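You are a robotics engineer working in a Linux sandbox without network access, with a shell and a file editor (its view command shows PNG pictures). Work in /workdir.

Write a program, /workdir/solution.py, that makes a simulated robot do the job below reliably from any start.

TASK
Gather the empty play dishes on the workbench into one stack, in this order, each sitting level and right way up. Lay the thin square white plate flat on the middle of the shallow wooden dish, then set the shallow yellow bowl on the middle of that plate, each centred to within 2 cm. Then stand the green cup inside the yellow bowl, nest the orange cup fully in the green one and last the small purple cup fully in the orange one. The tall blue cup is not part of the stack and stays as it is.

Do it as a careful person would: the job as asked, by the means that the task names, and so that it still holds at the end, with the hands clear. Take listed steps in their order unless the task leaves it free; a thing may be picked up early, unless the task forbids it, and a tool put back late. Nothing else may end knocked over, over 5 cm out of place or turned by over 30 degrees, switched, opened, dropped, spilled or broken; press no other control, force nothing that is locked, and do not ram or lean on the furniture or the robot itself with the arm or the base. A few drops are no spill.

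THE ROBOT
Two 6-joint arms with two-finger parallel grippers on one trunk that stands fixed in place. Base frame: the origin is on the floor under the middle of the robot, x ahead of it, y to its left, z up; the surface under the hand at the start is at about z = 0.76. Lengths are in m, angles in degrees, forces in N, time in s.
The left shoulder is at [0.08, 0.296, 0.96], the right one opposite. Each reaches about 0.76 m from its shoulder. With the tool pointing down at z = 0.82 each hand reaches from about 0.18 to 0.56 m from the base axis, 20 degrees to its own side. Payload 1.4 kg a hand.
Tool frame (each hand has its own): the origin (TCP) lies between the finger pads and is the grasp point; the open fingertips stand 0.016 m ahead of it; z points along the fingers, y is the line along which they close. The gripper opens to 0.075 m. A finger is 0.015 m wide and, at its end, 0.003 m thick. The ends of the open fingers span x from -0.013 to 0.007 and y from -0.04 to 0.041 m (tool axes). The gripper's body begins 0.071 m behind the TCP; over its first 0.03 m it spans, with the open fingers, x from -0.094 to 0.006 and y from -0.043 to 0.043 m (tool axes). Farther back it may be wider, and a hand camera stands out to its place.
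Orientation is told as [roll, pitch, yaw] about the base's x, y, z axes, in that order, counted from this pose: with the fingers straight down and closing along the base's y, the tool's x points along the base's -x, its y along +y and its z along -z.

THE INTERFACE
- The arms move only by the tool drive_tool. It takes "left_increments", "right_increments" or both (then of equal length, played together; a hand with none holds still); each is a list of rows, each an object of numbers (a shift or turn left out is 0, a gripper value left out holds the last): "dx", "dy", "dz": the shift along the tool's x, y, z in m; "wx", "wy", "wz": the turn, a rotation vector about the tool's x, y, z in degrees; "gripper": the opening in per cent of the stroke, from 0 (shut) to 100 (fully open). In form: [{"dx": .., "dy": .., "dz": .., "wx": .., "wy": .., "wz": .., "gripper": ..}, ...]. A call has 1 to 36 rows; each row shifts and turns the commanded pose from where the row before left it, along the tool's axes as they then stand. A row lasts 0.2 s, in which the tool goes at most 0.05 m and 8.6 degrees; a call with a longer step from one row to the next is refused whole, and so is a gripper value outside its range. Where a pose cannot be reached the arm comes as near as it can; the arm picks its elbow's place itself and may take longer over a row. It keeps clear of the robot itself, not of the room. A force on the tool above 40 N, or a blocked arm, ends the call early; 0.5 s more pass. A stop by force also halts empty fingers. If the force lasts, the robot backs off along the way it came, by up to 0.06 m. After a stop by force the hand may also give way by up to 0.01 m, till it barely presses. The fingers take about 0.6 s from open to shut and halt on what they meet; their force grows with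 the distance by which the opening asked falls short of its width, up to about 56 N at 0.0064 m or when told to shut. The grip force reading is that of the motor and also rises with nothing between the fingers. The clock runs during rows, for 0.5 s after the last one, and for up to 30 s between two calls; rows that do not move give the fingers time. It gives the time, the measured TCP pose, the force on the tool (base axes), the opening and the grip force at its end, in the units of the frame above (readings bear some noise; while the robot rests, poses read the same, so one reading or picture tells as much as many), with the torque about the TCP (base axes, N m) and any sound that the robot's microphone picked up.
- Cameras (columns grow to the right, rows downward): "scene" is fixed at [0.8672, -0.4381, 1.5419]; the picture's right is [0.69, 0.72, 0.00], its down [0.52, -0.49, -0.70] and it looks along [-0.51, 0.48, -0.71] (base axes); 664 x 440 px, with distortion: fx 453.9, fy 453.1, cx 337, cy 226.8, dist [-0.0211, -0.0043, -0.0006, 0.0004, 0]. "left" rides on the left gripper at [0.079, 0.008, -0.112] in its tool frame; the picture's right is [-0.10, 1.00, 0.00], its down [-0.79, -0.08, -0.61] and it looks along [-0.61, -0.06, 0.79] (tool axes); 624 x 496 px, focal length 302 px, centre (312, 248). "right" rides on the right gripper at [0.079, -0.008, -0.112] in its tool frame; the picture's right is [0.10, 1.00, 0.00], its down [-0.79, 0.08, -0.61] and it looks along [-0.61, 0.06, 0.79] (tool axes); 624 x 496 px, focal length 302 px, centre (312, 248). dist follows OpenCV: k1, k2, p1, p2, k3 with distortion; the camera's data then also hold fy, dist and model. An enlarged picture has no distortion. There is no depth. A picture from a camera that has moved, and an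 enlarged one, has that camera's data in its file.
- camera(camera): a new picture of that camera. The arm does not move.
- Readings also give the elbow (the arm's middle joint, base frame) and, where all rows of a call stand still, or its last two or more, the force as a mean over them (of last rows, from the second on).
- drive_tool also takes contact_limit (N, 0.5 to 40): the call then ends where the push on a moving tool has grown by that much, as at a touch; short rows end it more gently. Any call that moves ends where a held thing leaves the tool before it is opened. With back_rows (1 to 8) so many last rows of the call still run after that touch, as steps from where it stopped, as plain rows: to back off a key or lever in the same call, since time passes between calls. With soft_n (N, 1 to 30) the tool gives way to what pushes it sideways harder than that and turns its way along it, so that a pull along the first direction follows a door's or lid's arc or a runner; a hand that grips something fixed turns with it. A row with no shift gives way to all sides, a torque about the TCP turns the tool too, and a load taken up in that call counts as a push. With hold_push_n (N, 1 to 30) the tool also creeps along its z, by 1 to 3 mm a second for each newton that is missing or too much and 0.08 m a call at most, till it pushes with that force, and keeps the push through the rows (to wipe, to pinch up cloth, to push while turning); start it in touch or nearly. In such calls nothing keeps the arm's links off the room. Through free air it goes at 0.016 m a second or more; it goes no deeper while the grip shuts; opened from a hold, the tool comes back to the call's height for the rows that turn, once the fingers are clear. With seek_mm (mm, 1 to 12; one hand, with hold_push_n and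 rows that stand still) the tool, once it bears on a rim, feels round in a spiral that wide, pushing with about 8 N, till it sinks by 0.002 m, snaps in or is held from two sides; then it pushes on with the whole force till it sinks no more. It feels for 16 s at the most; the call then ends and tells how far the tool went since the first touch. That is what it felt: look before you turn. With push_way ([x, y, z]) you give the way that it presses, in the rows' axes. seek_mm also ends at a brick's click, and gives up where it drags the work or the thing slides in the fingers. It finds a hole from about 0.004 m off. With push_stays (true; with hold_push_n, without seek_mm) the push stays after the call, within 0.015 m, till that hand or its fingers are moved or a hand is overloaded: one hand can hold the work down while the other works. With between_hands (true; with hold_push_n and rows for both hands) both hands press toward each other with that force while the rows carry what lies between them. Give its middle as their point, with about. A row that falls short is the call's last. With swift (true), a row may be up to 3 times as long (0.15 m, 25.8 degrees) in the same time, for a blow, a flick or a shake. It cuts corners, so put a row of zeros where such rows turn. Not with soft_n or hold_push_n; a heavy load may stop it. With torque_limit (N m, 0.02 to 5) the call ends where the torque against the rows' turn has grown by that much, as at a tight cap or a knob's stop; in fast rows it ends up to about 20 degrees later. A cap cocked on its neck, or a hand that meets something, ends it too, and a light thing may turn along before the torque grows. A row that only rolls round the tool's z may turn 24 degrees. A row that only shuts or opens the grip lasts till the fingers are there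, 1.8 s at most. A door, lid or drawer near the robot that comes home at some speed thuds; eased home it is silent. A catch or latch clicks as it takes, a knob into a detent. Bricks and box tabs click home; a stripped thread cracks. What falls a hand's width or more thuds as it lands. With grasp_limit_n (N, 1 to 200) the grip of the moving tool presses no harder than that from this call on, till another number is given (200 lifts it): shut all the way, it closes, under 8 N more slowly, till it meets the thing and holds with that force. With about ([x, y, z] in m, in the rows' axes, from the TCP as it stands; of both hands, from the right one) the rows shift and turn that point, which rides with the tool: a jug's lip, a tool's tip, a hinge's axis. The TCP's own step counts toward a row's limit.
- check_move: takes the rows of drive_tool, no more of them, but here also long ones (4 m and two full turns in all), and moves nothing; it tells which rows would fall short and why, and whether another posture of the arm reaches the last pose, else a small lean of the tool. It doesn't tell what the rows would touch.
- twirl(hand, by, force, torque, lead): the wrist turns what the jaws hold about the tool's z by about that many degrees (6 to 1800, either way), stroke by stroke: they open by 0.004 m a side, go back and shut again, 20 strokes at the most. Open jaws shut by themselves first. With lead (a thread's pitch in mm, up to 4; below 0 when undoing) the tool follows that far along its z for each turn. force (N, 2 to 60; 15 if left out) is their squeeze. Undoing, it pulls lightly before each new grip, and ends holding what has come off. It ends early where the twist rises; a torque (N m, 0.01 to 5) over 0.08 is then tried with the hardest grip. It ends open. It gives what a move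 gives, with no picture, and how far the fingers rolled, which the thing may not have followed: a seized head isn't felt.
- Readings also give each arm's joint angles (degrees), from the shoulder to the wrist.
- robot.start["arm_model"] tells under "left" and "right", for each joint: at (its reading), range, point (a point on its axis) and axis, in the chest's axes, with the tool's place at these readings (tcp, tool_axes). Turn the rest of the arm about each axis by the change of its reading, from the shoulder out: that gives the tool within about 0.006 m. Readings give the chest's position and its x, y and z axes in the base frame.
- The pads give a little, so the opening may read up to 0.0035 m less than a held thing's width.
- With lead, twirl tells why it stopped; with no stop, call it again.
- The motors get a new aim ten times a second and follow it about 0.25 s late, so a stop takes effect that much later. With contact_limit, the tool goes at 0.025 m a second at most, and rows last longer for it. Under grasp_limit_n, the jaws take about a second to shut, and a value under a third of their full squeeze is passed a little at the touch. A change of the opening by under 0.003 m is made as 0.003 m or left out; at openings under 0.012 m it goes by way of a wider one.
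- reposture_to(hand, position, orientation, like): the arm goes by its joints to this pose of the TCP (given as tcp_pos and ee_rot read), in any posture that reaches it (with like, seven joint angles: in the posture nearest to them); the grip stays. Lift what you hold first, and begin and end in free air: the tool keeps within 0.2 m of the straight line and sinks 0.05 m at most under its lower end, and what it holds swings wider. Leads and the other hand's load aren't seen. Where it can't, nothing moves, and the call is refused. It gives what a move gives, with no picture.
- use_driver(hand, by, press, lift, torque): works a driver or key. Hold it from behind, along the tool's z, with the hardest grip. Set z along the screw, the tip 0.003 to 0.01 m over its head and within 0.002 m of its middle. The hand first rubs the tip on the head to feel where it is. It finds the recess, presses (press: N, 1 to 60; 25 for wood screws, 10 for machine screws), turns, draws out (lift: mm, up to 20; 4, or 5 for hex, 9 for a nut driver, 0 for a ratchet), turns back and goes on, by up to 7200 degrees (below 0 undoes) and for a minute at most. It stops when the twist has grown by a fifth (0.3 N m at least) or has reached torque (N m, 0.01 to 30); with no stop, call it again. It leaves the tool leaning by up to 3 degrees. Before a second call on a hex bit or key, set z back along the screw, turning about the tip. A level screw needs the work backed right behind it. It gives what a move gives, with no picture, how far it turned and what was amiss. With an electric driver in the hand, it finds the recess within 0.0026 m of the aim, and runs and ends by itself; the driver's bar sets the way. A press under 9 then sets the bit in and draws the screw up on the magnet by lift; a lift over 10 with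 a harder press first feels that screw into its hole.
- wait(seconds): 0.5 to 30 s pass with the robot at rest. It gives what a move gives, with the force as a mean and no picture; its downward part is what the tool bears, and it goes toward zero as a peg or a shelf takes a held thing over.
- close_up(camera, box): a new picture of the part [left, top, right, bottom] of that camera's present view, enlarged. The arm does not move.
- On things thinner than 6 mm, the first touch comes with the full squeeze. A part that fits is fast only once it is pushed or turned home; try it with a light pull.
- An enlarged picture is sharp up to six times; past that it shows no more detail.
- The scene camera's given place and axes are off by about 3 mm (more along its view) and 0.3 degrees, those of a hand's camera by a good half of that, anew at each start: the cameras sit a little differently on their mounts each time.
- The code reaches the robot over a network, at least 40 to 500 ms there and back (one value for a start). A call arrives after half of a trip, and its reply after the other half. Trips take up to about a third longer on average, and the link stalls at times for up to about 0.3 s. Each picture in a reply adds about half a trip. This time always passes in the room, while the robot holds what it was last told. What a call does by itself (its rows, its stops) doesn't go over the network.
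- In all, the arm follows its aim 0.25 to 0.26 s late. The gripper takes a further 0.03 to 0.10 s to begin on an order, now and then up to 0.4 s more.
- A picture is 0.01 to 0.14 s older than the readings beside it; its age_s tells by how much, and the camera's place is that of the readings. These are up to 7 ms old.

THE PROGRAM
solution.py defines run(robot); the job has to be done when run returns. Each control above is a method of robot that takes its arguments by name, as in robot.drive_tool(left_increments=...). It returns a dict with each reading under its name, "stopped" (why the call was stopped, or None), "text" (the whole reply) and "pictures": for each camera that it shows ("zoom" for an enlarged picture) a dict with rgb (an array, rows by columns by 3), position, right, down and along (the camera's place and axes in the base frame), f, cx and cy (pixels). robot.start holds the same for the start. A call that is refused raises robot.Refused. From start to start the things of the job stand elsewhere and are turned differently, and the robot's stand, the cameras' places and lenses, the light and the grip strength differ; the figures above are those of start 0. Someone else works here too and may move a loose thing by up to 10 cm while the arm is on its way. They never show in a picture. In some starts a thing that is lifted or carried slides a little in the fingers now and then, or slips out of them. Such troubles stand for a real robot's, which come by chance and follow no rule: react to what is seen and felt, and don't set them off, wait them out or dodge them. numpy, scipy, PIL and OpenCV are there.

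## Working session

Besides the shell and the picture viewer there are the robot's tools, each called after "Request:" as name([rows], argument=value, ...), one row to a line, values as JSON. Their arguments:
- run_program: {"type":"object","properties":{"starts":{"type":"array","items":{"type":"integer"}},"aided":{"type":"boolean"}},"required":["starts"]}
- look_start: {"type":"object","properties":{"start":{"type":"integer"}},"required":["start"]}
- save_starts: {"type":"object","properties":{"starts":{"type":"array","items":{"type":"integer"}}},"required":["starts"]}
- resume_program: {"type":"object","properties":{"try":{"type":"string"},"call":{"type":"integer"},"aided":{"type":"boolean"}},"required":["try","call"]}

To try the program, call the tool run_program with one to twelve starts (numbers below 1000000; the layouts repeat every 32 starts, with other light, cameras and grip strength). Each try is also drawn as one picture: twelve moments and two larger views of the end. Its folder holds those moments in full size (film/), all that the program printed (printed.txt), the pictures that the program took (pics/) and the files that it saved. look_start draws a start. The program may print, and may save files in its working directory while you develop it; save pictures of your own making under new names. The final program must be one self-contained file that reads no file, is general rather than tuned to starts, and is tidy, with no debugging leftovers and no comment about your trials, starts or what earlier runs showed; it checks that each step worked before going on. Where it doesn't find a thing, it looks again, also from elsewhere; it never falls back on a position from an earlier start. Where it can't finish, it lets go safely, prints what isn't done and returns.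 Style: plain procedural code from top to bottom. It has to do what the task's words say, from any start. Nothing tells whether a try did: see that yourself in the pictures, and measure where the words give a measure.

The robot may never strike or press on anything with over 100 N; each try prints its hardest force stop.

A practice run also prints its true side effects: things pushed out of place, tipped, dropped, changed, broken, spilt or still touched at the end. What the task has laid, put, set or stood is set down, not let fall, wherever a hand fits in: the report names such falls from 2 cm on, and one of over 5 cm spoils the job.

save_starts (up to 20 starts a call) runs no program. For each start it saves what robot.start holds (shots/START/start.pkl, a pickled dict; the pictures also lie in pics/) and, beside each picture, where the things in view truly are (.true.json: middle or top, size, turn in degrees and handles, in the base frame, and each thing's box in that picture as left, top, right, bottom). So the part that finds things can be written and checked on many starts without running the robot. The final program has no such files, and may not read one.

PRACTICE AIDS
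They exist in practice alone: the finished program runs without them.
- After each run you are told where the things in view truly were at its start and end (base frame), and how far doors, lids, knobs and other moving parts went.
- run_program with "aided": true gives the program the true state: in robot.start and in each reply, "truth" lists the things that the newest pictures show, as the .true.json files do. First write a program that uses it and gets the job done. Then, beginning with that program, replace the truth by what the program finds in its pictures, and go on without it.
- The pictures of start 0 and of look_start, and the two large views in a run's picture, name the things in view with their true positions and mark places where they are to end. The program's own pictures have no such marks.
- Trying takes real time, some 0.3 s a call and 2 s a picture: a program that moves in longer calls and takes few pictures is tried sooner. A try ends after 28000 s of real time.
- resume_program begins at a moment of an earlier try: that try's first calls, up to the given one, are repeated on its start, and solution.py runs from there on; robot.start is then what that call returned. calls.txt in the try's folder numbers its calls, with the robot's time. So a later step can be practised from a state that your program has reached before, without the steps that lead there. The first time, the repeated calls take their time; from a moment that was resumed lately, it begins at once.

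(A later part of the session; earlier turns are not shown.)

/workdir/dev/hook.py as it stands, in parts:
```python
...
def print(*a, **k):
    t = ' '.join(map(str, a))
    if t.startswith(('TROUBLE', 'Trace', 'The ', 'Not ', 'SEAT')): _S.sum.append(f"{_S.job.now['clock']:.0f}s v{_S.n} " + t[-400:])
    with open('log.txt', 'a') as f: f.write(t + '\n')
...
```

Request:
run_program(starts=[1,2,3,4], aided=true)

```text
start 1: the program ran to its end; ended at 361 s after 200 calls; force stops 0; side effects: none; picture: runs/010_start1/film.png
truly, at the start (base frame, m): art tile middle [0.6, -0.3, 0.862], turned 90.0 degrees; coin dish middle [0.573, -0.01, 0.766], turned 176.0 degrees; bubble trough middle [0.574, 0.162, 0.781], turned 162.0 degrees; big nesting cup middle [0.479, 0.312, 0.79], turned 174.0 degrees; bubble cup top [0.574, 0.162, 0.764], turned 162.0 degrees; middle nesting cup middle [0.451, -0.071, 0.788], turned 83.0 degrees; small nesting cup middle [0.41, 0.155, 0.786], turned -119.0 degrees; nest cup top [0.451, -0.071, 0.764], turned 83.0 degrees; plastic cup middle [0.6, -0.3, 0.81], turned 90.0 degrees
truly, at the end (base frame, m): art tile middle [0.573, 0.003, 0.766], turned 173.0 degrees; coin dish middle [0.573, -0.009, 0.766], turned 176.0 degrees; bubble trough middle [0.567, -0.01, 0.789], turned 115.0 degrees; big nesting cup middle [0.566, -0.01, 0.807], turned -127.0 degrees; bubble cup top [0.567, -0.01, 0.772], turned 115.0 degrees; middle nesting cup middle [0.565, -0.011, 0.808], turned 125.0 degrees; nest cup top [0.567, -0.011, 0.78], turned -127.0 degrees; small nesting cup middle [0.564, -0.011, 0.81], turned -146.0 degrees; nest cup top [0.566, -0.012, 0.784], turned 125.0 degrees
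truly, parts that move: cell tester test button slides from 0 (shut) to 3 (open) mm: -0 at the start, -0 to -0 on the way, -0 at the end; disc polisher crank turns from 0 (shut) to 360 (open) degrees: 0 at the start, 0 to 0 on the way, 0 at the end; cell tester contact flap turns from 0 (shut) to 115 (open) degrees: -0 at the start, -0 to -0 on the way, -0 at the end; disc polisher lid turns from 0 (shut) to 100 (open) degrees: -0 at the start, -0 to -0 on the way, -0 at the end; orange bench drawer slides from 0 (shut) to 400 (open) mm: 0 at the start, 0 to 0 on the way, 0 at the end; coin bank drawer slides from 0 (shut) to 85 (open) mm: 0 at the start, 0 to 0 on the way, 0 at the end
81s v17 SEAT plate a 0.95 off [ 1.5 12.9 -0.3] rim [ 1.5 12.9 -0.3] tilt 0.3 true 0 [ 1. 12.  0.]
93s v19 TROUBLE the bowl is not where it was
161s v32 SEAT bowl a 0.91 off [ -9.5 -10.5  -0.5] rim [-10.1 -11.3  -0.5] tilt 1.4 true 0 [ -9. -11.  23.]
220s v42 SEAT green a 0.82 off [ 2.4 -2.4 -0.2] rim [-0.1 -1.9 -0.2] tilt 2.4 true 3 [-1.  0. 18.]
252s v47 TROUBLE the green is not where it was
297s v55 SEAT orange a 0.97 off [ 0.1 -1.9  0.5] rim [ 0.7 -0.8  0.6] tilt 2.3 true 2 [ 0. -1.  2.]
360s v65 SEAT purple a 0.95 off [-2.7 -1.1  0.4] rim [-2.  -0.1  0.4] tilt 2.7 true 3 [-1.  0.  2.]
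360s v65 The stack is complete.

start 2: the program ran to its end; ended at 25 s after 14 calls; force stops 0; side effects: none; picture: runs/010_start2/film.png
truly, at the start (base frame, m): art tile middle [0.5, -0.25, 0.862], turned 90.0 degrees; coin dish middle [0.469, 0.018, 0.766], turned 118.0 degrees; bubble trough middle [0.495, 0.2, 0.781], turned 5.0 degrees; big nesting cup middle [0.465, 0.405, 0.79], turned -143.0 degrees; bubble cup top [0.495, 0.2, 0.764], turned 5.0 degrees; middle nesting cup middle [0.314, 0.071, 0.788], turned 68.0 degrees; nest cup top [0.465, 0.405, 0.764], turned -143.0 degrees; small nesting cup middle [0.345, 0.2, 0.786], turned -86.0 degrees; nest cup top [0.314, 0.071, 0.764], turned 68.0 degrees; plastic cup middle [0.5, -0.25, 0.81], turned 90.0 degrees; rechargeable cell middle [0.597, -0.345, 0.791], turned -90.0 degrees; game disc middle [0.64, 0.207, 0.791], turned -90.0 degrees; rechargeable cell middle [0.639, -0.345, 0.791], turned -90.0 degrees; cell tester test button middle [0.61, -0.25, 0.789], slid to -0.0 (shut 0.0, open 0.003); disc stand middle [0.64, 0.207, 0.778], turned 90.0 degrees; cell rack middle [0.66, -0.345, 0.769], turned -90.0 degrees
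truly, at the end (base frame, m): art tile middle [0.5, -0.25, 0.862], turned 90.0 degrees; coin dish middle [0.469, 0.018, 0.766], turned 118.0 degrees; bubble trough middle [0.495, 0.2, 0.781], turned 5.0 degrees; big nesting cup middle [0.465, 0.405, 0.79], turned -143.0 degrees; bubble cup top [0.495, 0.2, 0.764], turned 5.0 degrees; middle nesting cup middle [0.314, 0.071, 0.788], turned 68.0 degrees; nest cup top [0.465, 0.405, 0.764], turned -143.0 degrees; small nesting cup middle [0.345, 0.2, 0.786], turned -86.0 degrees; nest cup top [0.314, 0.071, 0.764], turned 68.0 degrees; plastic cup middle [0.5, -0.25, 0.81], turned 90.0 degrees; cell tester test button middle [0.61, -0.25, 0.789], slid to -0.0 (shut 0.0, open 0.003); disc polisher crank middle [0.66, -0.073, 0.822], turned to 0.0 degrees (shut 0.0, open 360.0); rechargeable cell middle [0.597, -0.345, 0.791], turned -90.0 degrees; cell tester contact flap middle [0.69, -0.249, 0.84], turned to -0.0 degrees (shut 0.0, open 115.0); cell tester middle [0.65, -0.25, 0.798], turned -90.0 degrees; rechargeable cell middle [0.639, -0.345, 0.791], turned -90.0 degrees
truly, parts that move: cell tester test button slides from 0 (shut) to 3 (open) mm: -0 at the start, -0 to -0 on the way, -0 at the end; disc polisher lid turns from 0 (shut) to 100 (open) degrees: -0 at the start, -0 to -0 on the way, -0 at the end; disc polisher crank turns from 0 (shut) to 360 (open) degrees: 0 at the start, 0 to 0 on the way, 0 at the end; counting coin bank reset button slides from 0 (shut) to 3 (open) mm: -0 at the start, -0 to -0 on the way, -0 at the end; cell tester contact flap turns from 0 (shut) to 115 (open) degrees: -0 at the start, -0 to -0 on the way, -0 at the end
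24s v9 ^^^^^^^^^^^^
  File "solution.py", line 486, in send
    reply = job.robot.drive_tool(**{hand + "_increments": rows[first:first + 36]}, **options)
           ~~~~~~~~~~~~^^
Refused: row 34 steps farther than a row can; nothing moved

start 3: the program ran to its end; ended at 122 s after 34 calls; force stops 0; side effects: none; picture: runs/010_start3/film.png
truly, at the start (base frame, m): art tile middle [0.55, -0.3, 0.862], turned 90.0 degrees; coin dish middle [0.523, -0.124, 0.766], turned 79.0 degrees; bubble trough middle [0.557, 0.13, 0.781], turned -89.0 degrees; big nesting cup middle [0.391, 0.203, 0.79], turned -60.0 degrees; bubble cup top [0.557, 0.13, 0.764], turned -89.0 degrees; middle nesting cup middle [0.378, -0.177, 0.788], turned 160.0 degrees; nest cup top [0.391, 0.203, 0.764], turned -60.0 degrees; small nesting cup middle [0.442, 0.021, 0.786], turned 29.0 degrees; nest cup top [0.378, -0.177, 0.764], turned 160.0 degrees; plastic cup middle [0.55, -0.3, 0.81], turned 90.0 degrees
truly, at the end (base frame, m): art tile middle [0.55, -0.3, 0.862], turned 90.0 degrees; coin dish middle [0.523, -0.124, 0.766], turned 79.0 degrees; bubble trough middle [0.557, 0.13, 0.781], turned -89.0 degrees; big nesting cup middle [0.391, 0.203, 0.79], turned -60.0 degrees; bubble cup top [0.557, 0.13, 0.764], turned -89.0 degrees; middle nesting cup middle [0.378, -0.177, 0.788], turned 160.0 degrees; nest cup top [0.391, 0.203, 0.764], turned -60.0 degrees; small nesting cup middle [0.442, 0.021, 0.786], turned 29.0 degrees; plastic cup middle [0.55, -0.3, 0.81], turned 90.0 degrees; cell tester test button middle [0.66, -0.3, 0.789], slid to -0.0 (shut 0.0, open 0.003); disc polisher lid middle [0.706, -0.157, 0.849], turned to -0.0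 degrees (shut 0.0, open 100.0); disc polisher crank middle [0.71, -0.257, 0.822], turned to 0.0 degrees (shut 0.0, open 360.0); disc polisher middle [0.71, -0.157, 0.801], turned -90.0 degrees; rechargeable cell middle [0.647, -0.395, 0.791], turned -90.0 degrees; cell tester middle [0.7, -0.3, 0.798], turned -90.0 degrees; cell tester contact flap middle [0.74, -0.299, 0.84], turned to -0.0 degrees (shut 0.0, open 115.0)
truly, parts that move: disc polisher lid turns from 0 (shut) to 100 (open) degrees: -0 at the start, -0 to -0 on the way, -0 at the end; toy safe number button slides from 0 (shut) to 3 (open) mm: -0 at the start, -0 to -0 on the way, -0 at the end; cell tester test button slides from 0 (shut) to 3 (open) mm: -0 at the start, -0 to -0 on the way, -0 at the end; disc polisher crank turns from 0 (shut) to 360 (open) degrees: 0 at the start, 0 to 0 on the way, 0 at the end; cell tester contact flap turns from 0 (shut) to 115 (open) degrees: -0 at the start, -0 to -0 on the way, -0 at the end; toy safe door turns from 0 (shut) to 110 (open) degrees: 0 at the start, 0 to 0 on the way, 0 at the end
32s v9 TROUBLE the plate is not where it was
61s v12 TROUBLE the plate is not where it was
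91s v15 TROUBLE the plate is not where it was
121s v18 TROUBLE the plate is not where it was

start 4: the program ran to its end; ended at 347 s after 193 calls; force stops 0; side effects: none; picture: runs/010_start4/film.png
truly, at the start (base frame, m): art tile middle [0.55, -0.25, 0.862], turned 90.0 degrees; coin dish middle [0.572, -0.088, 0.766], turned 13.0 degrees; bubble trough middle [0.613, 0.167, 0.781], turned 9.0 degrees; big nesting cup middle [0.464, 0.353, 0.79], turned 98.0 degrees; bubble cup top [0.613, 0.167, 0.764], turned 9.0 degrees; middle nesting cup middle [0.411, -0.099, 0.788], turned -75.0 degrees; nest cup top [0.464, 0.353, 0.764], turned 98.0 degrees; small nesting cup middle [0.391, 0.126, 0.786], turned 161.0 degrees; nest cup top [0.411, -0.099, 0.764], turned -75.0 degrees; plastic cup middle [0.55, -0.25, 0.81], turned 90.0 degrees; rechargeable cell middle [0.647, -0.345, 0.791], turned -90.0 degrees
truly, at the end (base frame, m): art tile middle [0.583, -0.088, 0.766], turned 96.0 degrees; coin dish middle [0.572, -0.088, 0.766], turned 12.0 degrees; bubble trough middle [0.583, -0.09, 0.789], turned 5.0 degrees; big nesting cup middle [0.583, -0.09, 0.807], turned -1.0 degrees; bubble cup top [0.583, -0.09, 0.772], turned 5.0 degrees; middle nesting cup middle [0.582, -0.09, 0.809], turned -44.0 degrees; small nesting cup middle [0.581, -0.091, 0.811], turned 65.0 degrees
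truly, parts that move: disc polisher lid turns from 0 (shut) to 100 (open) degrees: -0 at the start, -0 to -0 on the way, -0 at the end; counting coin bank reset button slides from 0 (shut) to 3 (open) mm: -0 at the start, -0 to -0 on the way, -0 at the end; disc polisher crank turns from 0 (shut) to 360 (open) degrees: 0 at the start, 0 to 0 on the way, 0 at the end; toy safe number button slides from 0 (shut) to 3 (open) mm: -0 at the start, -0 to -0 on the way, -0 at the end; cell tester test button slides from 0 (shut) to 3 (open) mm: -0 at the start, -0 to -0 on the way, -0 at the end; cell tester contact flap turns from 0 (shut) to 115 (open) degrees: -0 at the start, -0 to -0 on the way, -0 at the end; orange bench drawer slides from 0 (shut) to 400 (open) mm: 0 at the start, 0 to 0 on the way, 0 at the end; circuit board contact flap turns from 0 (shut) to 115 (open) degrees: -0 at the start, -0 to -0 on the way, -0 at the end
84s v17 SEAT plate a 1.00 off [10.6  0.4 -0.1] rim [10.6  0.4 -0.1] tilt 0.1 true 0 [11.  0.  0.]
149s v27 SEAT bowl a 0.88 off [ 2.  -2.4  0.2] rim [ 2.2 -2.6  0.2] tilt 0.2 true 0 [ 2. -3. 23.]
207s v37 SEAT green a 0.85 off [ 0.1 -0.9  0.4] rim [-3.9  0.2  0.3] tilt 4.0 true 3 [-1.  1. 18.]
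262s v47 SEAT orange a 0.96 off [-1.5 -0.3  0.6] rim [1.3 1.7 0.6] tilt 3.3 true 2 [-1.  1.  2.]
276s v49 TROUBLE the purple is not where it was
346s v62 SEAT purple a 0.96 off [-1.1 -1.2  0.4] rim [-1.2 -1.2  0.4] tilt 3.3 true 2 [-1. -1.  2.]
346s v62 The stack is complete.
```

```bash
cd /workdir/dev; cat > lg.sh <<'EOF'
#!/bin/bash
# lg.sh run from to  (clock range)
awk -v a=$2 -v b=$3 '$1 ~ /^[0-9]+\.[0-9]$/ {t=$1+0} t>=a && t<=b' /workdir/runs/$1*/log.txt | grep -v 'still_ther\|pick_out' | sed 's/  */ /g; s/\[ /[/g; s/ \]/]/g; s/ gf [0-9.]*//' | cut -c1-175
EOF
chmod +x lg.sh; ./lg.sh 010_start1 128 162; ./lg.sh 010_start1 240 252;  python3 show.py 010_start1 27 28 29 30 32 47
```

```text
 131.6 stack_vessel:travel l rows 17 at [450.6 90.6 830.5] miss [0.1 3.3 2.3] F [-0.9 1.1 1.1] open 3.0 q [-33 28 109 21 -2 90] 
 v027 check_hold bowl a 0.86 s 0.73 dp [0.1 2.3 0.9] dr [3.2 -0.4 17.9] | true [492. 62. 813.] tilt 3 err [-3.2 1.4 1.]
 v027 check_hold bowl a 0.54 s 0.78 dp [0.9 -0.2 -0.2] dr [1.2 0.3 -0.] | true [492. 62. 813.] tilt 3 err [-2.3 -0.4 -0.1]
 v027 sight plate a 0.83 s 0.58 dp [-3. 1.8 0.2] dr [1. 1.1 0.] | true [574. 3. 766.] tilt 0 err [-6.4 2.3 0.2]
 v027 sight plate a 0.37 s 0.62 dp [-0.1 -1.4 -0.9] dr [0.6 -0.3 -4.9] | true [574. 3. 766.] tilt 0 err [16.5 -0.9 -0.9]
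 error left [-1.3 -2.8 -0.5] [-0.2 -1.1 -0.]
 135.7 stack_vessel:travel l rows 13 at [533.5 29.4 821.8] miss [1. -2.3 1.1] F [0.2 0. 1.7] open 3.0 q [-33 49 75 35 -5 90] 
 v028 check_hold bowl a 0.82 s 0.74 dp [1.1 -1.6 -1.6] dr [-0.4 -0.7 -0.5] | true [572. 0. 807.] tilt 1 err [0.4 -0.4 -2.]
 v028 check_hold bowl a 0.81 s 0.74 dp [0.2 0. -0.2] dr [0.1 -0.2 -0.] | true [572. 0. 807.] tilt 1 err [-0.3 1.1 -0.5]
 v028 sight plate a 0.74 s 0.69 dp [2.6 0.4 -0.4] dr [-0. -0. -0.2] | true [574. 3. 766.] tilt 0 err [-0.8 0.9 -0.4]
 error left [-3.9 -3.2 -0.1] [-0.2 -1.1 -0.]
 137.7 stack_vessel:reach l rows 3 at [531.5 31.1 813.5] miss [-0.9 -0.7 -1.3] F [0.2 -0.5 1.7] open 3.0 q [-32 49 76 33 -5 90] 
 138.8 stack_vessel:reach l rows 2 at [531.5 31.9 813.3] miss [-0.9 0.1 -1.5] F [-9.4 5.3 0.5] open 3.0 q [-32 49 76 34 -5 90] 
 139.9 stack_vessel:reach l rows 2 at [532.5 32. 814.] miss [0.1 0.2 -0.8] F [4.5 -2.9 -1.3] open 3.0 q [-32 49 76 33 -5 90] 
 v029 check_hold bowl a 0.78 s 0.74 dp [1.1 -1.9 -1.6] dr [-0.5 -0.1 17.3] | true [572. 1. 799.] tilt 1 err [-0.4 0.9 -1.8]
 v029 check_hold bowl a 0.74 s 0.74 dp [0.1 -0.1 -0.1] dr [0.1 -0.1 0.] | true [572. 1. 799.] tilt 1 err [-1.3 2.5 -0.3]
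 v029 sight plate a 0.82 s 0.58 dp [1.7 1.3 -0.3] dr [-0.1 -0. -0.1] | true [574. 3. 766.] tilt 0 err [-1.7 1.8 -0.3]
 error left [-5.7 -4.6 0.3] [-0.1 -1. -0.]
 141.7 stack_vessel:reach l rows 2 at [533. 30.2 815.1] miss [0.7 -1.7 2.1] F [-5.9 2.7 -0.7] open 3.0 q [-32 49 76 33 -5 90] 
 142.8 stack_vessel:reach l rows 2 at [533.2 32.2 813.5] miss [0.9 0.3 0.5] F [0.1 -1.7 1.] open 3.0 q [-32 49 76 33 -5 90] 
 v030 check_hold bowl a 0.76 s 0.74 dp [0.5 -1.4 -1.2] dr [-0.6 -0.1 0.3] | true [575. 3. 799.] tilt 1 err [-2.9 -0.4 -2.]
 v030 check_hold bowl a 0.76 s 0.74 dp [0. 0. -0.1] dr [-0. 0. 0.] | true [575. 3. 799.] tilt 1 err [-3.4 0.9 -0.9]
 v030 sight plate a 0.88 s 0.54 dp [-0.4 0.5 -0.3] dr [-0. 0.1 0.2] | true [574. 3. 766.] tilt 0 err [-3.8 1. -0.3]
 error left [-5.3 -5. 0.6] [-0.1 -1.1 -0.]
 144.8 stack_vessel:reach l rows 3 at [531.4 33.3 807.9] miss [-0.9 1.4 -1.2] F [-3.7 2.6 1.4] open 3.0 q [-32 50 76 33 -5 90] 
 145.9 stack_vessel:reach l rows 2 at [532. 32.4 808.8] miss [-0.3 0.5 -0.3] F [0.9 -1.9 -1.5] open 3.0 q [-32 50 76 32 -5 90] 
 147.2 stack_vessel:drive l rows 3 at [533.3 30.9 805.9] miss [1. -1. 2.8] F [-1. 1. 2.2] open 3.0 q [-32 50 76 32 -5 90] 
 149.3 let_go:grip l rows 4 at [533.1 31.4 803.2] miss [0.8 -0.5 0.1] F [-1.8 2. 0.3] open 26.3 q [-32 50 77 31 -5 90] 
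 151.2 let_go:drive l rows 6 at [533.2 32.1 841.5] miss [0.1 0.7 -1.7] F [-0.4 0. -1.9] open 26.3 q [-32 47 73 38 -5 90] 
 161.2 park:travel l rows 43 at [286.2 526. 1069.8] miss [-0.2 -0.4 1.] F [3.1 2.2 2.8] open 26.3 q [45 2 83 71 1 0] 
 v032 seated bowl a 0.90 s 1.00 dp [-9.2 -10.2 -0.1] dr [1. -1. 12.4] | true [564. -8. 789.] tilt 0 err [-2.9 0.9 -0.6]
 v032 seated bowl a 0.91 s 1.00 dp [0.5 3.5 -0.5] dr [1. -0.9 5.8] | true [564. -8. 789.] tilt 0 err [-3.2 0.6 -1.]
SEAT bowl a 0.91 off [-9.5 -10.5 -0.5] rim [-10.1 -11.3 -0.5] tilt 1.4 true 0 [-9. -11. 23.]
 240.6 take_vessel:reach r rows 2 at [427.5 -92.3 819.6] miss [0.7 0.4 0.5] F [0.9 0.6 -2.9] open 29.6 q [37 30 106 28 -31 73] 
 v045 sight orange a 0.80 s 0.90 dp [-0. 0.8 -0.1] dr [0.2 -0.8 6.5] | true [451. -71. 788.] tilt 0 err [-1.9 2.9 -0.1]
 error right [2.5 -2.4 -0.9] [-3.5 0.7 0.7]
 242.2 take_vessel:reach r rows 2 at [428.9 -92.1 821.1] miss [2.1 0.6 2.] F [3.6 2.8 -0.8] open 29.6 q [37 30 106 27 -31 73] 
 243.3 take_vessel:reach r rows 2 at [426. -92.8 818.9] miss [-0.8 -0.1 -0.2] F [1.8 1.1 -0.7] open 29.6 q [37 30 107 27 -32 74] 
 245.2 take_vessel:grip r rows 5 at [425.8 -93.1 819.9] miss [-1. -0.4 0.8] F [1.5 2. 0.1] open 3.0 q [37 29 107 27 -32 74] 
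 246.9 take_vessel:drive r rows 5 at [424.4 -93.2 843.6] miss [-1.4 -0.1 -1.3] F [0.6 -2.1 -2.6] open 3.0 q [37 27 105 32 -32 74] 
 v046 check_hold orange a 0.93 s 0.83 dp [-2. 0.7 1.] dr [0.2 -0.6 20.6] | true [448. -71. 812.] tilt 1 err [-2.5 2.8 0.5]
 251.9 stack_vessel:travel r rows 19 at [511.1 -129.3 912.8] miss [-0.6 1. -1.3] F [1.8 0.6 -0.9] open 3.0 q [22 23 98 21 -8 21] 
 v047 check_hold orange a 0.96 s 0.82 dp [2.5 0.2 -1.2] dr [0.3 -1.7 -0.1] | true [516. -95. 878.] tilt 4 err [-2. -1.9 2.1]
 v047 check_hold orange a 0.84 s 0.83 dp [0.1 -0.5 -0.6] dr [0.4 -0.8 0.1] | true [516. -95. 878.] tilt 4 err [-4. -2.7 2.7]
 v047 sight green a 0.82 s 0.47 dp [3.4 -3.9 2.1] dr [-0.9 -1.7 2.3] | true [566. -10. 807.] tilt 3 err [-1.3 -2.7 0.8]
 v047 sight green a 0.45 s 0.51 dp [2. -3.7 -5.5] dr [-1.8 0.2 -1.7] | true [566. -10. 807.] tilt 3 err [15.6 9.9 -6.7]
TROUBLE the green is not where it was
```

View /tmp/a.png

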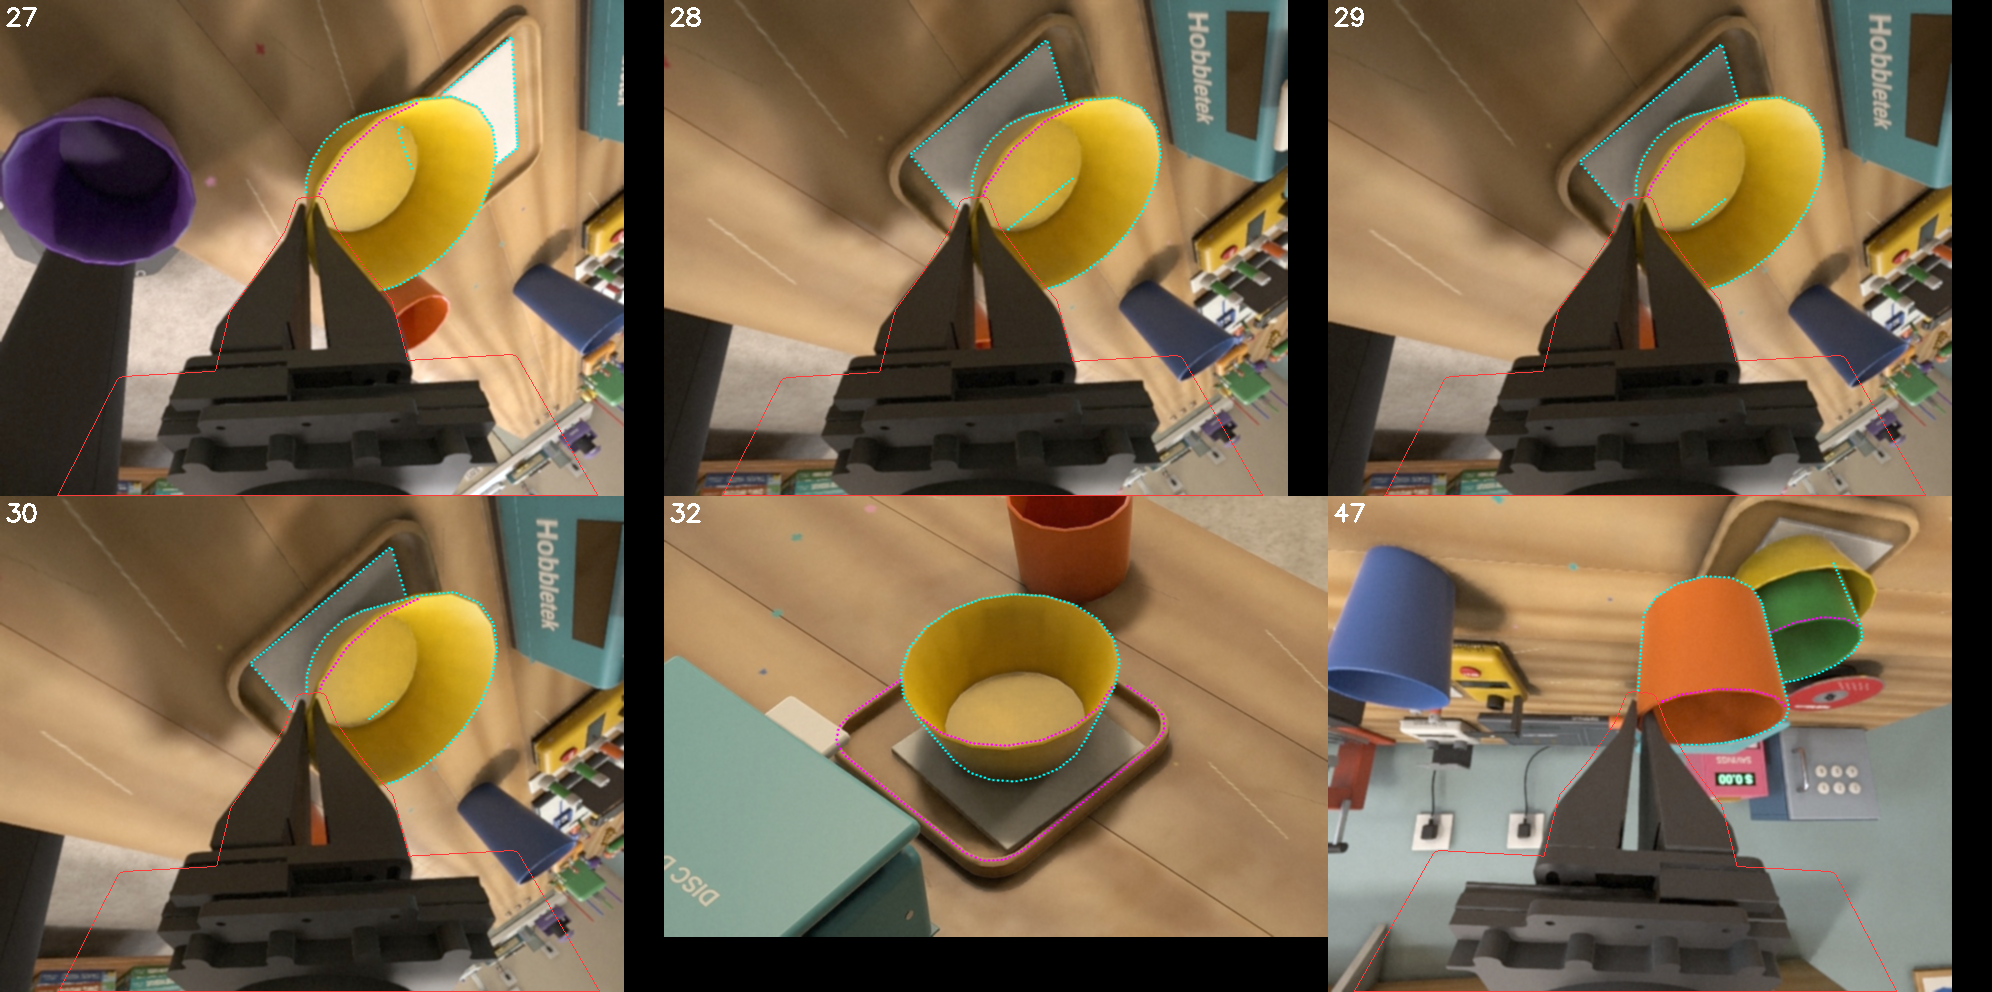

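```bash
cd /workdir; grep -n "" runs/010_start1/calls.txt | sed -n '72,92p' | cut -c1-260; ls runs/010_start1/film
```

```text
72:72 139.9 s drive_tool
73:73 140.1 s camera
74:74 141.7 s drive_tool
75:75 142.8 s drive_tool
76:76 143.0 s camera
77:77 144.8 s drive_tool
78:78 145.9 s drive_tool
79:79 147.2 s drive_tool
80:80 149.3 s drive_tool
81:81 151.2 s drive_tool
82:82 159.1 s drive_tool
83:83 161.2 s drive_tool
84:84 161.4 s camera
85:85 161.8 s close_up
86:86 169.1 s drive_tool
87:87 169.3 s camera
88:88 171.4 s drive_tool
89:89 171.6 s camera
90:90 173.6 s drive_tool
91:91 173.8 s camera
92:92 175.2 s drive_tool
00_0s.png
01_30s.png
02_49s.png
03_79s.png
04_103s.png
05_127s.png
06_151s.png
07_187s.png
08_221s.png
09_271s.png
10_313s.png
11_361s.png
```

```bash
cd /workdir; cat > solution.py <<'EOF'
def run(robot):
    def show(tag):
        r = robot.close_up(camera="scene", box=[250, 240, 430, 360])
        print(tag, [(t['name'], t['centre'], t['tilt'], t['yaw']) for t in r['truth'] if t['name'] in ('bubble trough',)], r['left_tcp_pos'] if 'left_tcp_pos' in r else '')
    show('start')
    robot.drive_tool(left_increments=[{"gripper": 17.3}, {"gripper": 26.7}, {"gripper": 34.7}, {"dx": 0}])
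    show('open')
    import numpy as np
    from scipy.spatial.transform import Rotation
    for i in range(4):
        r = robot.wait(seconds=0.5)
        R = Rotation.from_euler('xyz', r['left_ee_rot'], degrees=True).as_matrix() @ np.diag([-1, 1, -1])
        d = R.T @ [0, 0, 0.011]
        robot.drive_tool(left_increments=[dict(dx=d[0], dy=d[1], dz=d[2])])
        show('up')
EOF
```

```text
(no output)
```

Request:
resume_program(try="010_start1", call=79, aided=true)

```text
start 1: the program ran to its end; ended at 159 s after 15 calls; force stops 0; side effects: none; picture: runs/011_start1/film.png
truly, at the start (base frame, m): art tile middle [0.6, -0.3, 0.862], turned 90.0 degrees; coin dish middle [0.573, -0.01, 0.766], turned 176.0 degrees; bubble trough middle [0.574, 0.162, 0.781], turned 162.0 degrees; big nesting cup middle [0.479, 0.312, 0.79], turned 174.0 degrees; bubble cup top [0.574, 0.162, 0.764], turned 162.0 degrees; middle nesting cup middle [0.451, -0.071, 0.788], turned 83.0 degrees; small nesting cup middle [0.41, 0.155, 0.786], turned -119.0 degrees; nest cup top [0.451, -0.071, 0.764], turned 83.0 degrees; plastic cup middle [0.6, -0.3, 0.81], turned 90.0 degrees
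truly, at the end (base frame, m): art tile middle [0.573, 0.003, 0.766], turned 173.0 degrees; coin dish middle [0.573, -0.009, 0.766], turned 176.0 degrees; bubble trough middle [0.563, -0.007, 0.789], turned 114.0 degrees; big nesting cup middle [0.479, 0.312, 0.79], turned 174.0 degrees; bubble cup top [0.563, -0.007, 0.772], turned 114.0 degrees; middle nesting cup middle [0.451, -0.071, 0.788], turned 83.0 degrees; small nesting cup middle [0.41, 0.155, 0.786], turned -119.0 degrees; nest cup top [0.451, -0.071, 0.764], turned 83.0 degrees; disc polisher lid middle [0.756, -0.023, 0.849], turned to -0.0 degrees (shut 0.0, open 100.0); disc polisher middle [0.76, -0.023, 0.801], turned -90.0 degrees; game disc middle [0.74, 0.157, 0.791], turned -90.0 degrees; disc stand middle [0.74, 0.157, 0.778], turned 90.0 degrees; disc polisher crank middle [0.76, -0.123, 0.822], turned to 0.0 degrees (shut 0.0, open 360.0); orange bench drawer middle [0.599, 0.21, 0.584], slid to 0.0 (shut 0.0, open 0.4); plastic cup middle [0.6, -0.3, 0.81], turned 90.0 degrees; cell tester test button middle [0.71, -0.3, 0.789], slid to -0.0 (shut 0.0, open 0.003)
truly, parts that move: cell tester test button slides from 0 (shut) to 3 (open) mm: -0 at the start, -0 to -0 on the way, -0 at the end; disc polisher crank turns from 0 (shut) to 360 (open) degrees: 0 at the start, 0 to 0 on the way, 0 at the end; cell tester contact flap turns from 0 (shut) to 115 (open) degrees: -0 at the start, -0 to -0 on the way, -0 at the end; disc polisher lid turns from 0 (shut) to 100 (open) degrees: -0 at the start, -0 to -0 on the way, -0 at the end; orange bench drawer slides from 0 (shut) to 400 (open) mm: 0 at the start, 0 to 0 on the way, 0 at the end; toy safe number button slides from 0 (shut) to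 3 (open) mm: -0 at the start, -0 to -0 on the way, -0 at the end
start [('bubble trough', [0.575, 0.004, 0.79], 1, 132.0)] 
open [('bubble trough', [0.563, -0.008, 0.789], 0, 113.0)] 
up [('bubble trough', [0.563, -0.008, 0.789], 0, 113.0)] 
up [('bubble trough', [0.563, -0.007, 0.789], 0, 114.0)] 
up [('bubble trough', [0.563, -0.007, 0.789], 0, 114.0)] 
up [('bubble trough', [0.563, -0.007, 0.789], 0, 114.0)]
```

```bash
cd /workdir; cat > solution.py <<'EOF'
def run(robot):
    def show(tag, r0=None):
        r = robot.close_up(camera="scene", box=[250, 240, 430, 360])
        print(tag, [(t['centre'], t['tilt'], t['yaw']) for t in r['truth'] if t['name'] in ('bubble trough',)], r0 and (r0['left_opening'], r0['left_gripper_force'], r0['left_tcp_pos'], r0['left_ee_rot']))
    show('start')
    robot.camera(camera="left")
    for n in (20, 8, 3, 1):
        show(n, robot.drive_tool(left_increments=[{"gripper": 0}, {"dx": 0}], grasp_limit_n=n))
    for g in (9, 14, 20, 27, 34.7):
        show(g, robot.drive_tool(left_increments=[{"gripper": g}, {"dx": 0}]))
        robot.camera(camera="left")
EOF
```

```text
(no output)
```

Request:
resume_program(try="010_start1", call=79, aided=true)

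```text
start 1: the program ran to its end; ended at 163 s after 25 calls; force stops 0; side effects: none; picture: runs/012_start1/film.png
truly, at the start (base frame, m): art tile middle [0.6, -0.3, 0.862], turned 90.0 degrees; coin dish middle [0.573, -0.01, 0.766], turned 176.0 degrees; bubble trough middle [0.574, 0.162, 0.781], turned 162.0 degrees; big nesting cup middle [0.479, 0.312, 0.79], turned 174.0 degrees; bubble cup top [0.574, 0.162, 0.764], turned 162.0 degrees; middle nesting cup middle [0.451, -0.071, 0.788], turned 83.0 degrees; small nesting cup middle [0.41, 0.155, 0.786], turned -119.0 degrees; nest cup top [0.451, -0.071, 0.764], turned 83.0 degrees; plastic cup middle [0.6, -0.3, 0.81], turned 90.0 degrees
truly, at the end (base frame, m): art tile middle [0.574, 0.003, 0.766], turned 173.0 degrees; coin dish middle [0.573, -0.009, 0.766], turned 176.0 degrees; bubble trough middle [0.575, 0.004, 0.789], turned 133.0 degrees; big nesting cup middle [0.479, 0.312, 0.79], turned 174.0 degrees; bubble cup top [0.575, 0.004, 0.772], turned 133.0 degrees; middle nesting cup middle [0.451, -0.071, 0.788], turned 83.0 degrees; small nesting cup middle [0.41, 0.155, 0.786], turned -119.0 degrees; nest cup top [0.451, -0.071, 0.764], turned 83.0 degrees; disc polisher middle [0.76, -0.023, 0.801], turned -90.0 degrees; disc polisher lid middle [0.756, -0.023, 0.849], turned to -0.0 degrees (shut 0.0, open 100.0); game disc middle [0.74, 0.157, 0.791], turned -90.0 degrees; disc stand middle [0.74, 0.157, 0.778], turned 90.0 degrees; disc polisher crank middle [0.76, -0.123, 0.822], turned to 0.0 degrees (shut 0.0, open 360.0); plastic cup middle [0.6, -0.3, 0.81], turned 90.0 degrees; cell tester test button middle [0.71, -0.3, 0.789], slid to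 -0.0 (shut 0.0, open 0.003); cell tester middle [0.75, -0.3, 0.798], turned -90.0 degrees
truly, parts that move: disc polisher lid turns from 0 (shut) to 100 (open) degrees: -0 at the start, -0 to -0 on the way, -0 at the end; disc polisher crank turns from 0 (shut) to 360 (open) degrees: 0 at the start, 0 to 0 on the way, 0 at the end; cell tester test button slides from 0 (shut) to 3 (open) mm: -0 at the start, -0 to -0 on the way, -0 at the end
start [([0.575, 0.004, 0.79], 1, 132.0)] None
20 [([0.575, 0.004, 0.79], 1, 132.0)] (0.0033, 21.6, [0.5386, 0.0363, 0.8049], [22.0, -4.5, -124.1])
8 [([0.575, 0.004, 0.79], 1, 132.0)] (0.0033, 11.2, [0.5386, 0.0365, 0.8048], [22.0, -4.5, -124.1])
3 [([0.575, 0.004, 0.789], 0, 132.0)] (0.0037, 5.8, [0.5381, 0.0362, 0.8042], [21.9, -4.5, -124.1])
1 [([0.575, 0.004, 0.789], 0, 132.0)] (0.0037, 4.7, [0.5387, 0.0371, 0.8044], [21.9, -4.5, -124.0])
9 [([0.575, 0.004, 0.789], 0, 133.0)] (0.0067, 0.0, [0.5384, 0.0363, 0.804], [21.9, -4.5, -124.1])
14 [([0.575, 0.004, 0.789], 0, 133.0)] (0.0107, 0.0, [0.5384, 0.0364, 0.804], [21.9, -4.5, -124.1])
20 [([0.575, 0.004, 0.789], 0, 133.0)] (0.0148, 0.3, [0.5383, 0.0363, 0.8037], [21.9, -4.5, -124.1])
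27 [([0.575, 0.004, 0.789], 0, 133.0)] (0.02, 0.1, [0.5383, 0.0363, 0.8037], [21.9, -4.5, -124.1])
34.7 [([0.575, 0.004, 0.789], 0, 133.0)] (0.0259, 0.1, [0.5383, 0.0362, 0.8036], [21.9, -4.5, -124.1])
```

```bash
cd /workdir/dev; ./lg.sh 010_start3 12 34; ./lg.sh 010_start2 0 34 | head; python3 show.py 010_start3 1 9 12
```

```text
 31.5 take_plate:travel l rows 56 at [478.9 -225.7 958.1] miss [2.2 -1.8 11.1] F [2.7 -3.5 -0.4] open 75.0 q [-58 53 84 -42 13 89] 
 v009 sight plate a 0.47 s 0.84 dp [-8.1 0.4 12.8] dr [-0.6 -2.8 6.3] | true [550. -300. 862.] tilt 0 err [-5.8 2.3 12.8]
 v009 sight plate a 0.31 s 0.88 dp [-8.6 2.5 6.6] dr [1.9 1.4 -10.8] | true [550. -300. 862.] tilt 0 err [5.8 -15.6 6.6]
TROUBLE the plate is not where it was
 5.0 park:travel l rows 22 at [285.3 525.7 1072.9] miss [-1.1 -0.7 4.1] F [1.7 0.2 -1.8] open 75.1 q [45 -1 85 70 0 0] 
 8.0 park:travel r rows 12 at [286.7 -526.7 1069.] miss [0.3 -0.3 0.2] F [0.5 1. -2.5] open 75.1 q [-45 0 85 70 0 0] 
 24.2 take_plate:travel l rows 52 at [436.7 -169.6 950.7] miss [1.4 -2. 3.7] F [-0.7 0.5 2.6] open 75.1 q [-43 43 107 -53 -17 -89] 
 v009 sight plate a 0.76 s 0.81 dp [-7.6 7.5 4.8] dr [-0.3 -2.6 -3.3] | true [500. -250. 862.] tilt 0 err [-10.5 5.1 4.8]
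 v009 sight plate a 0.76 s 0.81 dp [-4. 8. 5.1] dr [-0.3 -2.5 -2.7] | true [500. -250. 862.] tilt 0 err [-11. 5.6 5.1]
 error left [11.8 -8.5 -2.5] [0.3 2.5 -0.]
 24.2 take_plate:reach l rows 39 at [448.5 -178.1 948.2] miss [39.5 131.4 61.2] F [-0.7 0.5 2.6] open 75.1 q [-43 43 107 -53 -17 -89] 
Traceback (most recent call last):
 File "solution.py", line 1164, in run
 try: _run(robot)
```

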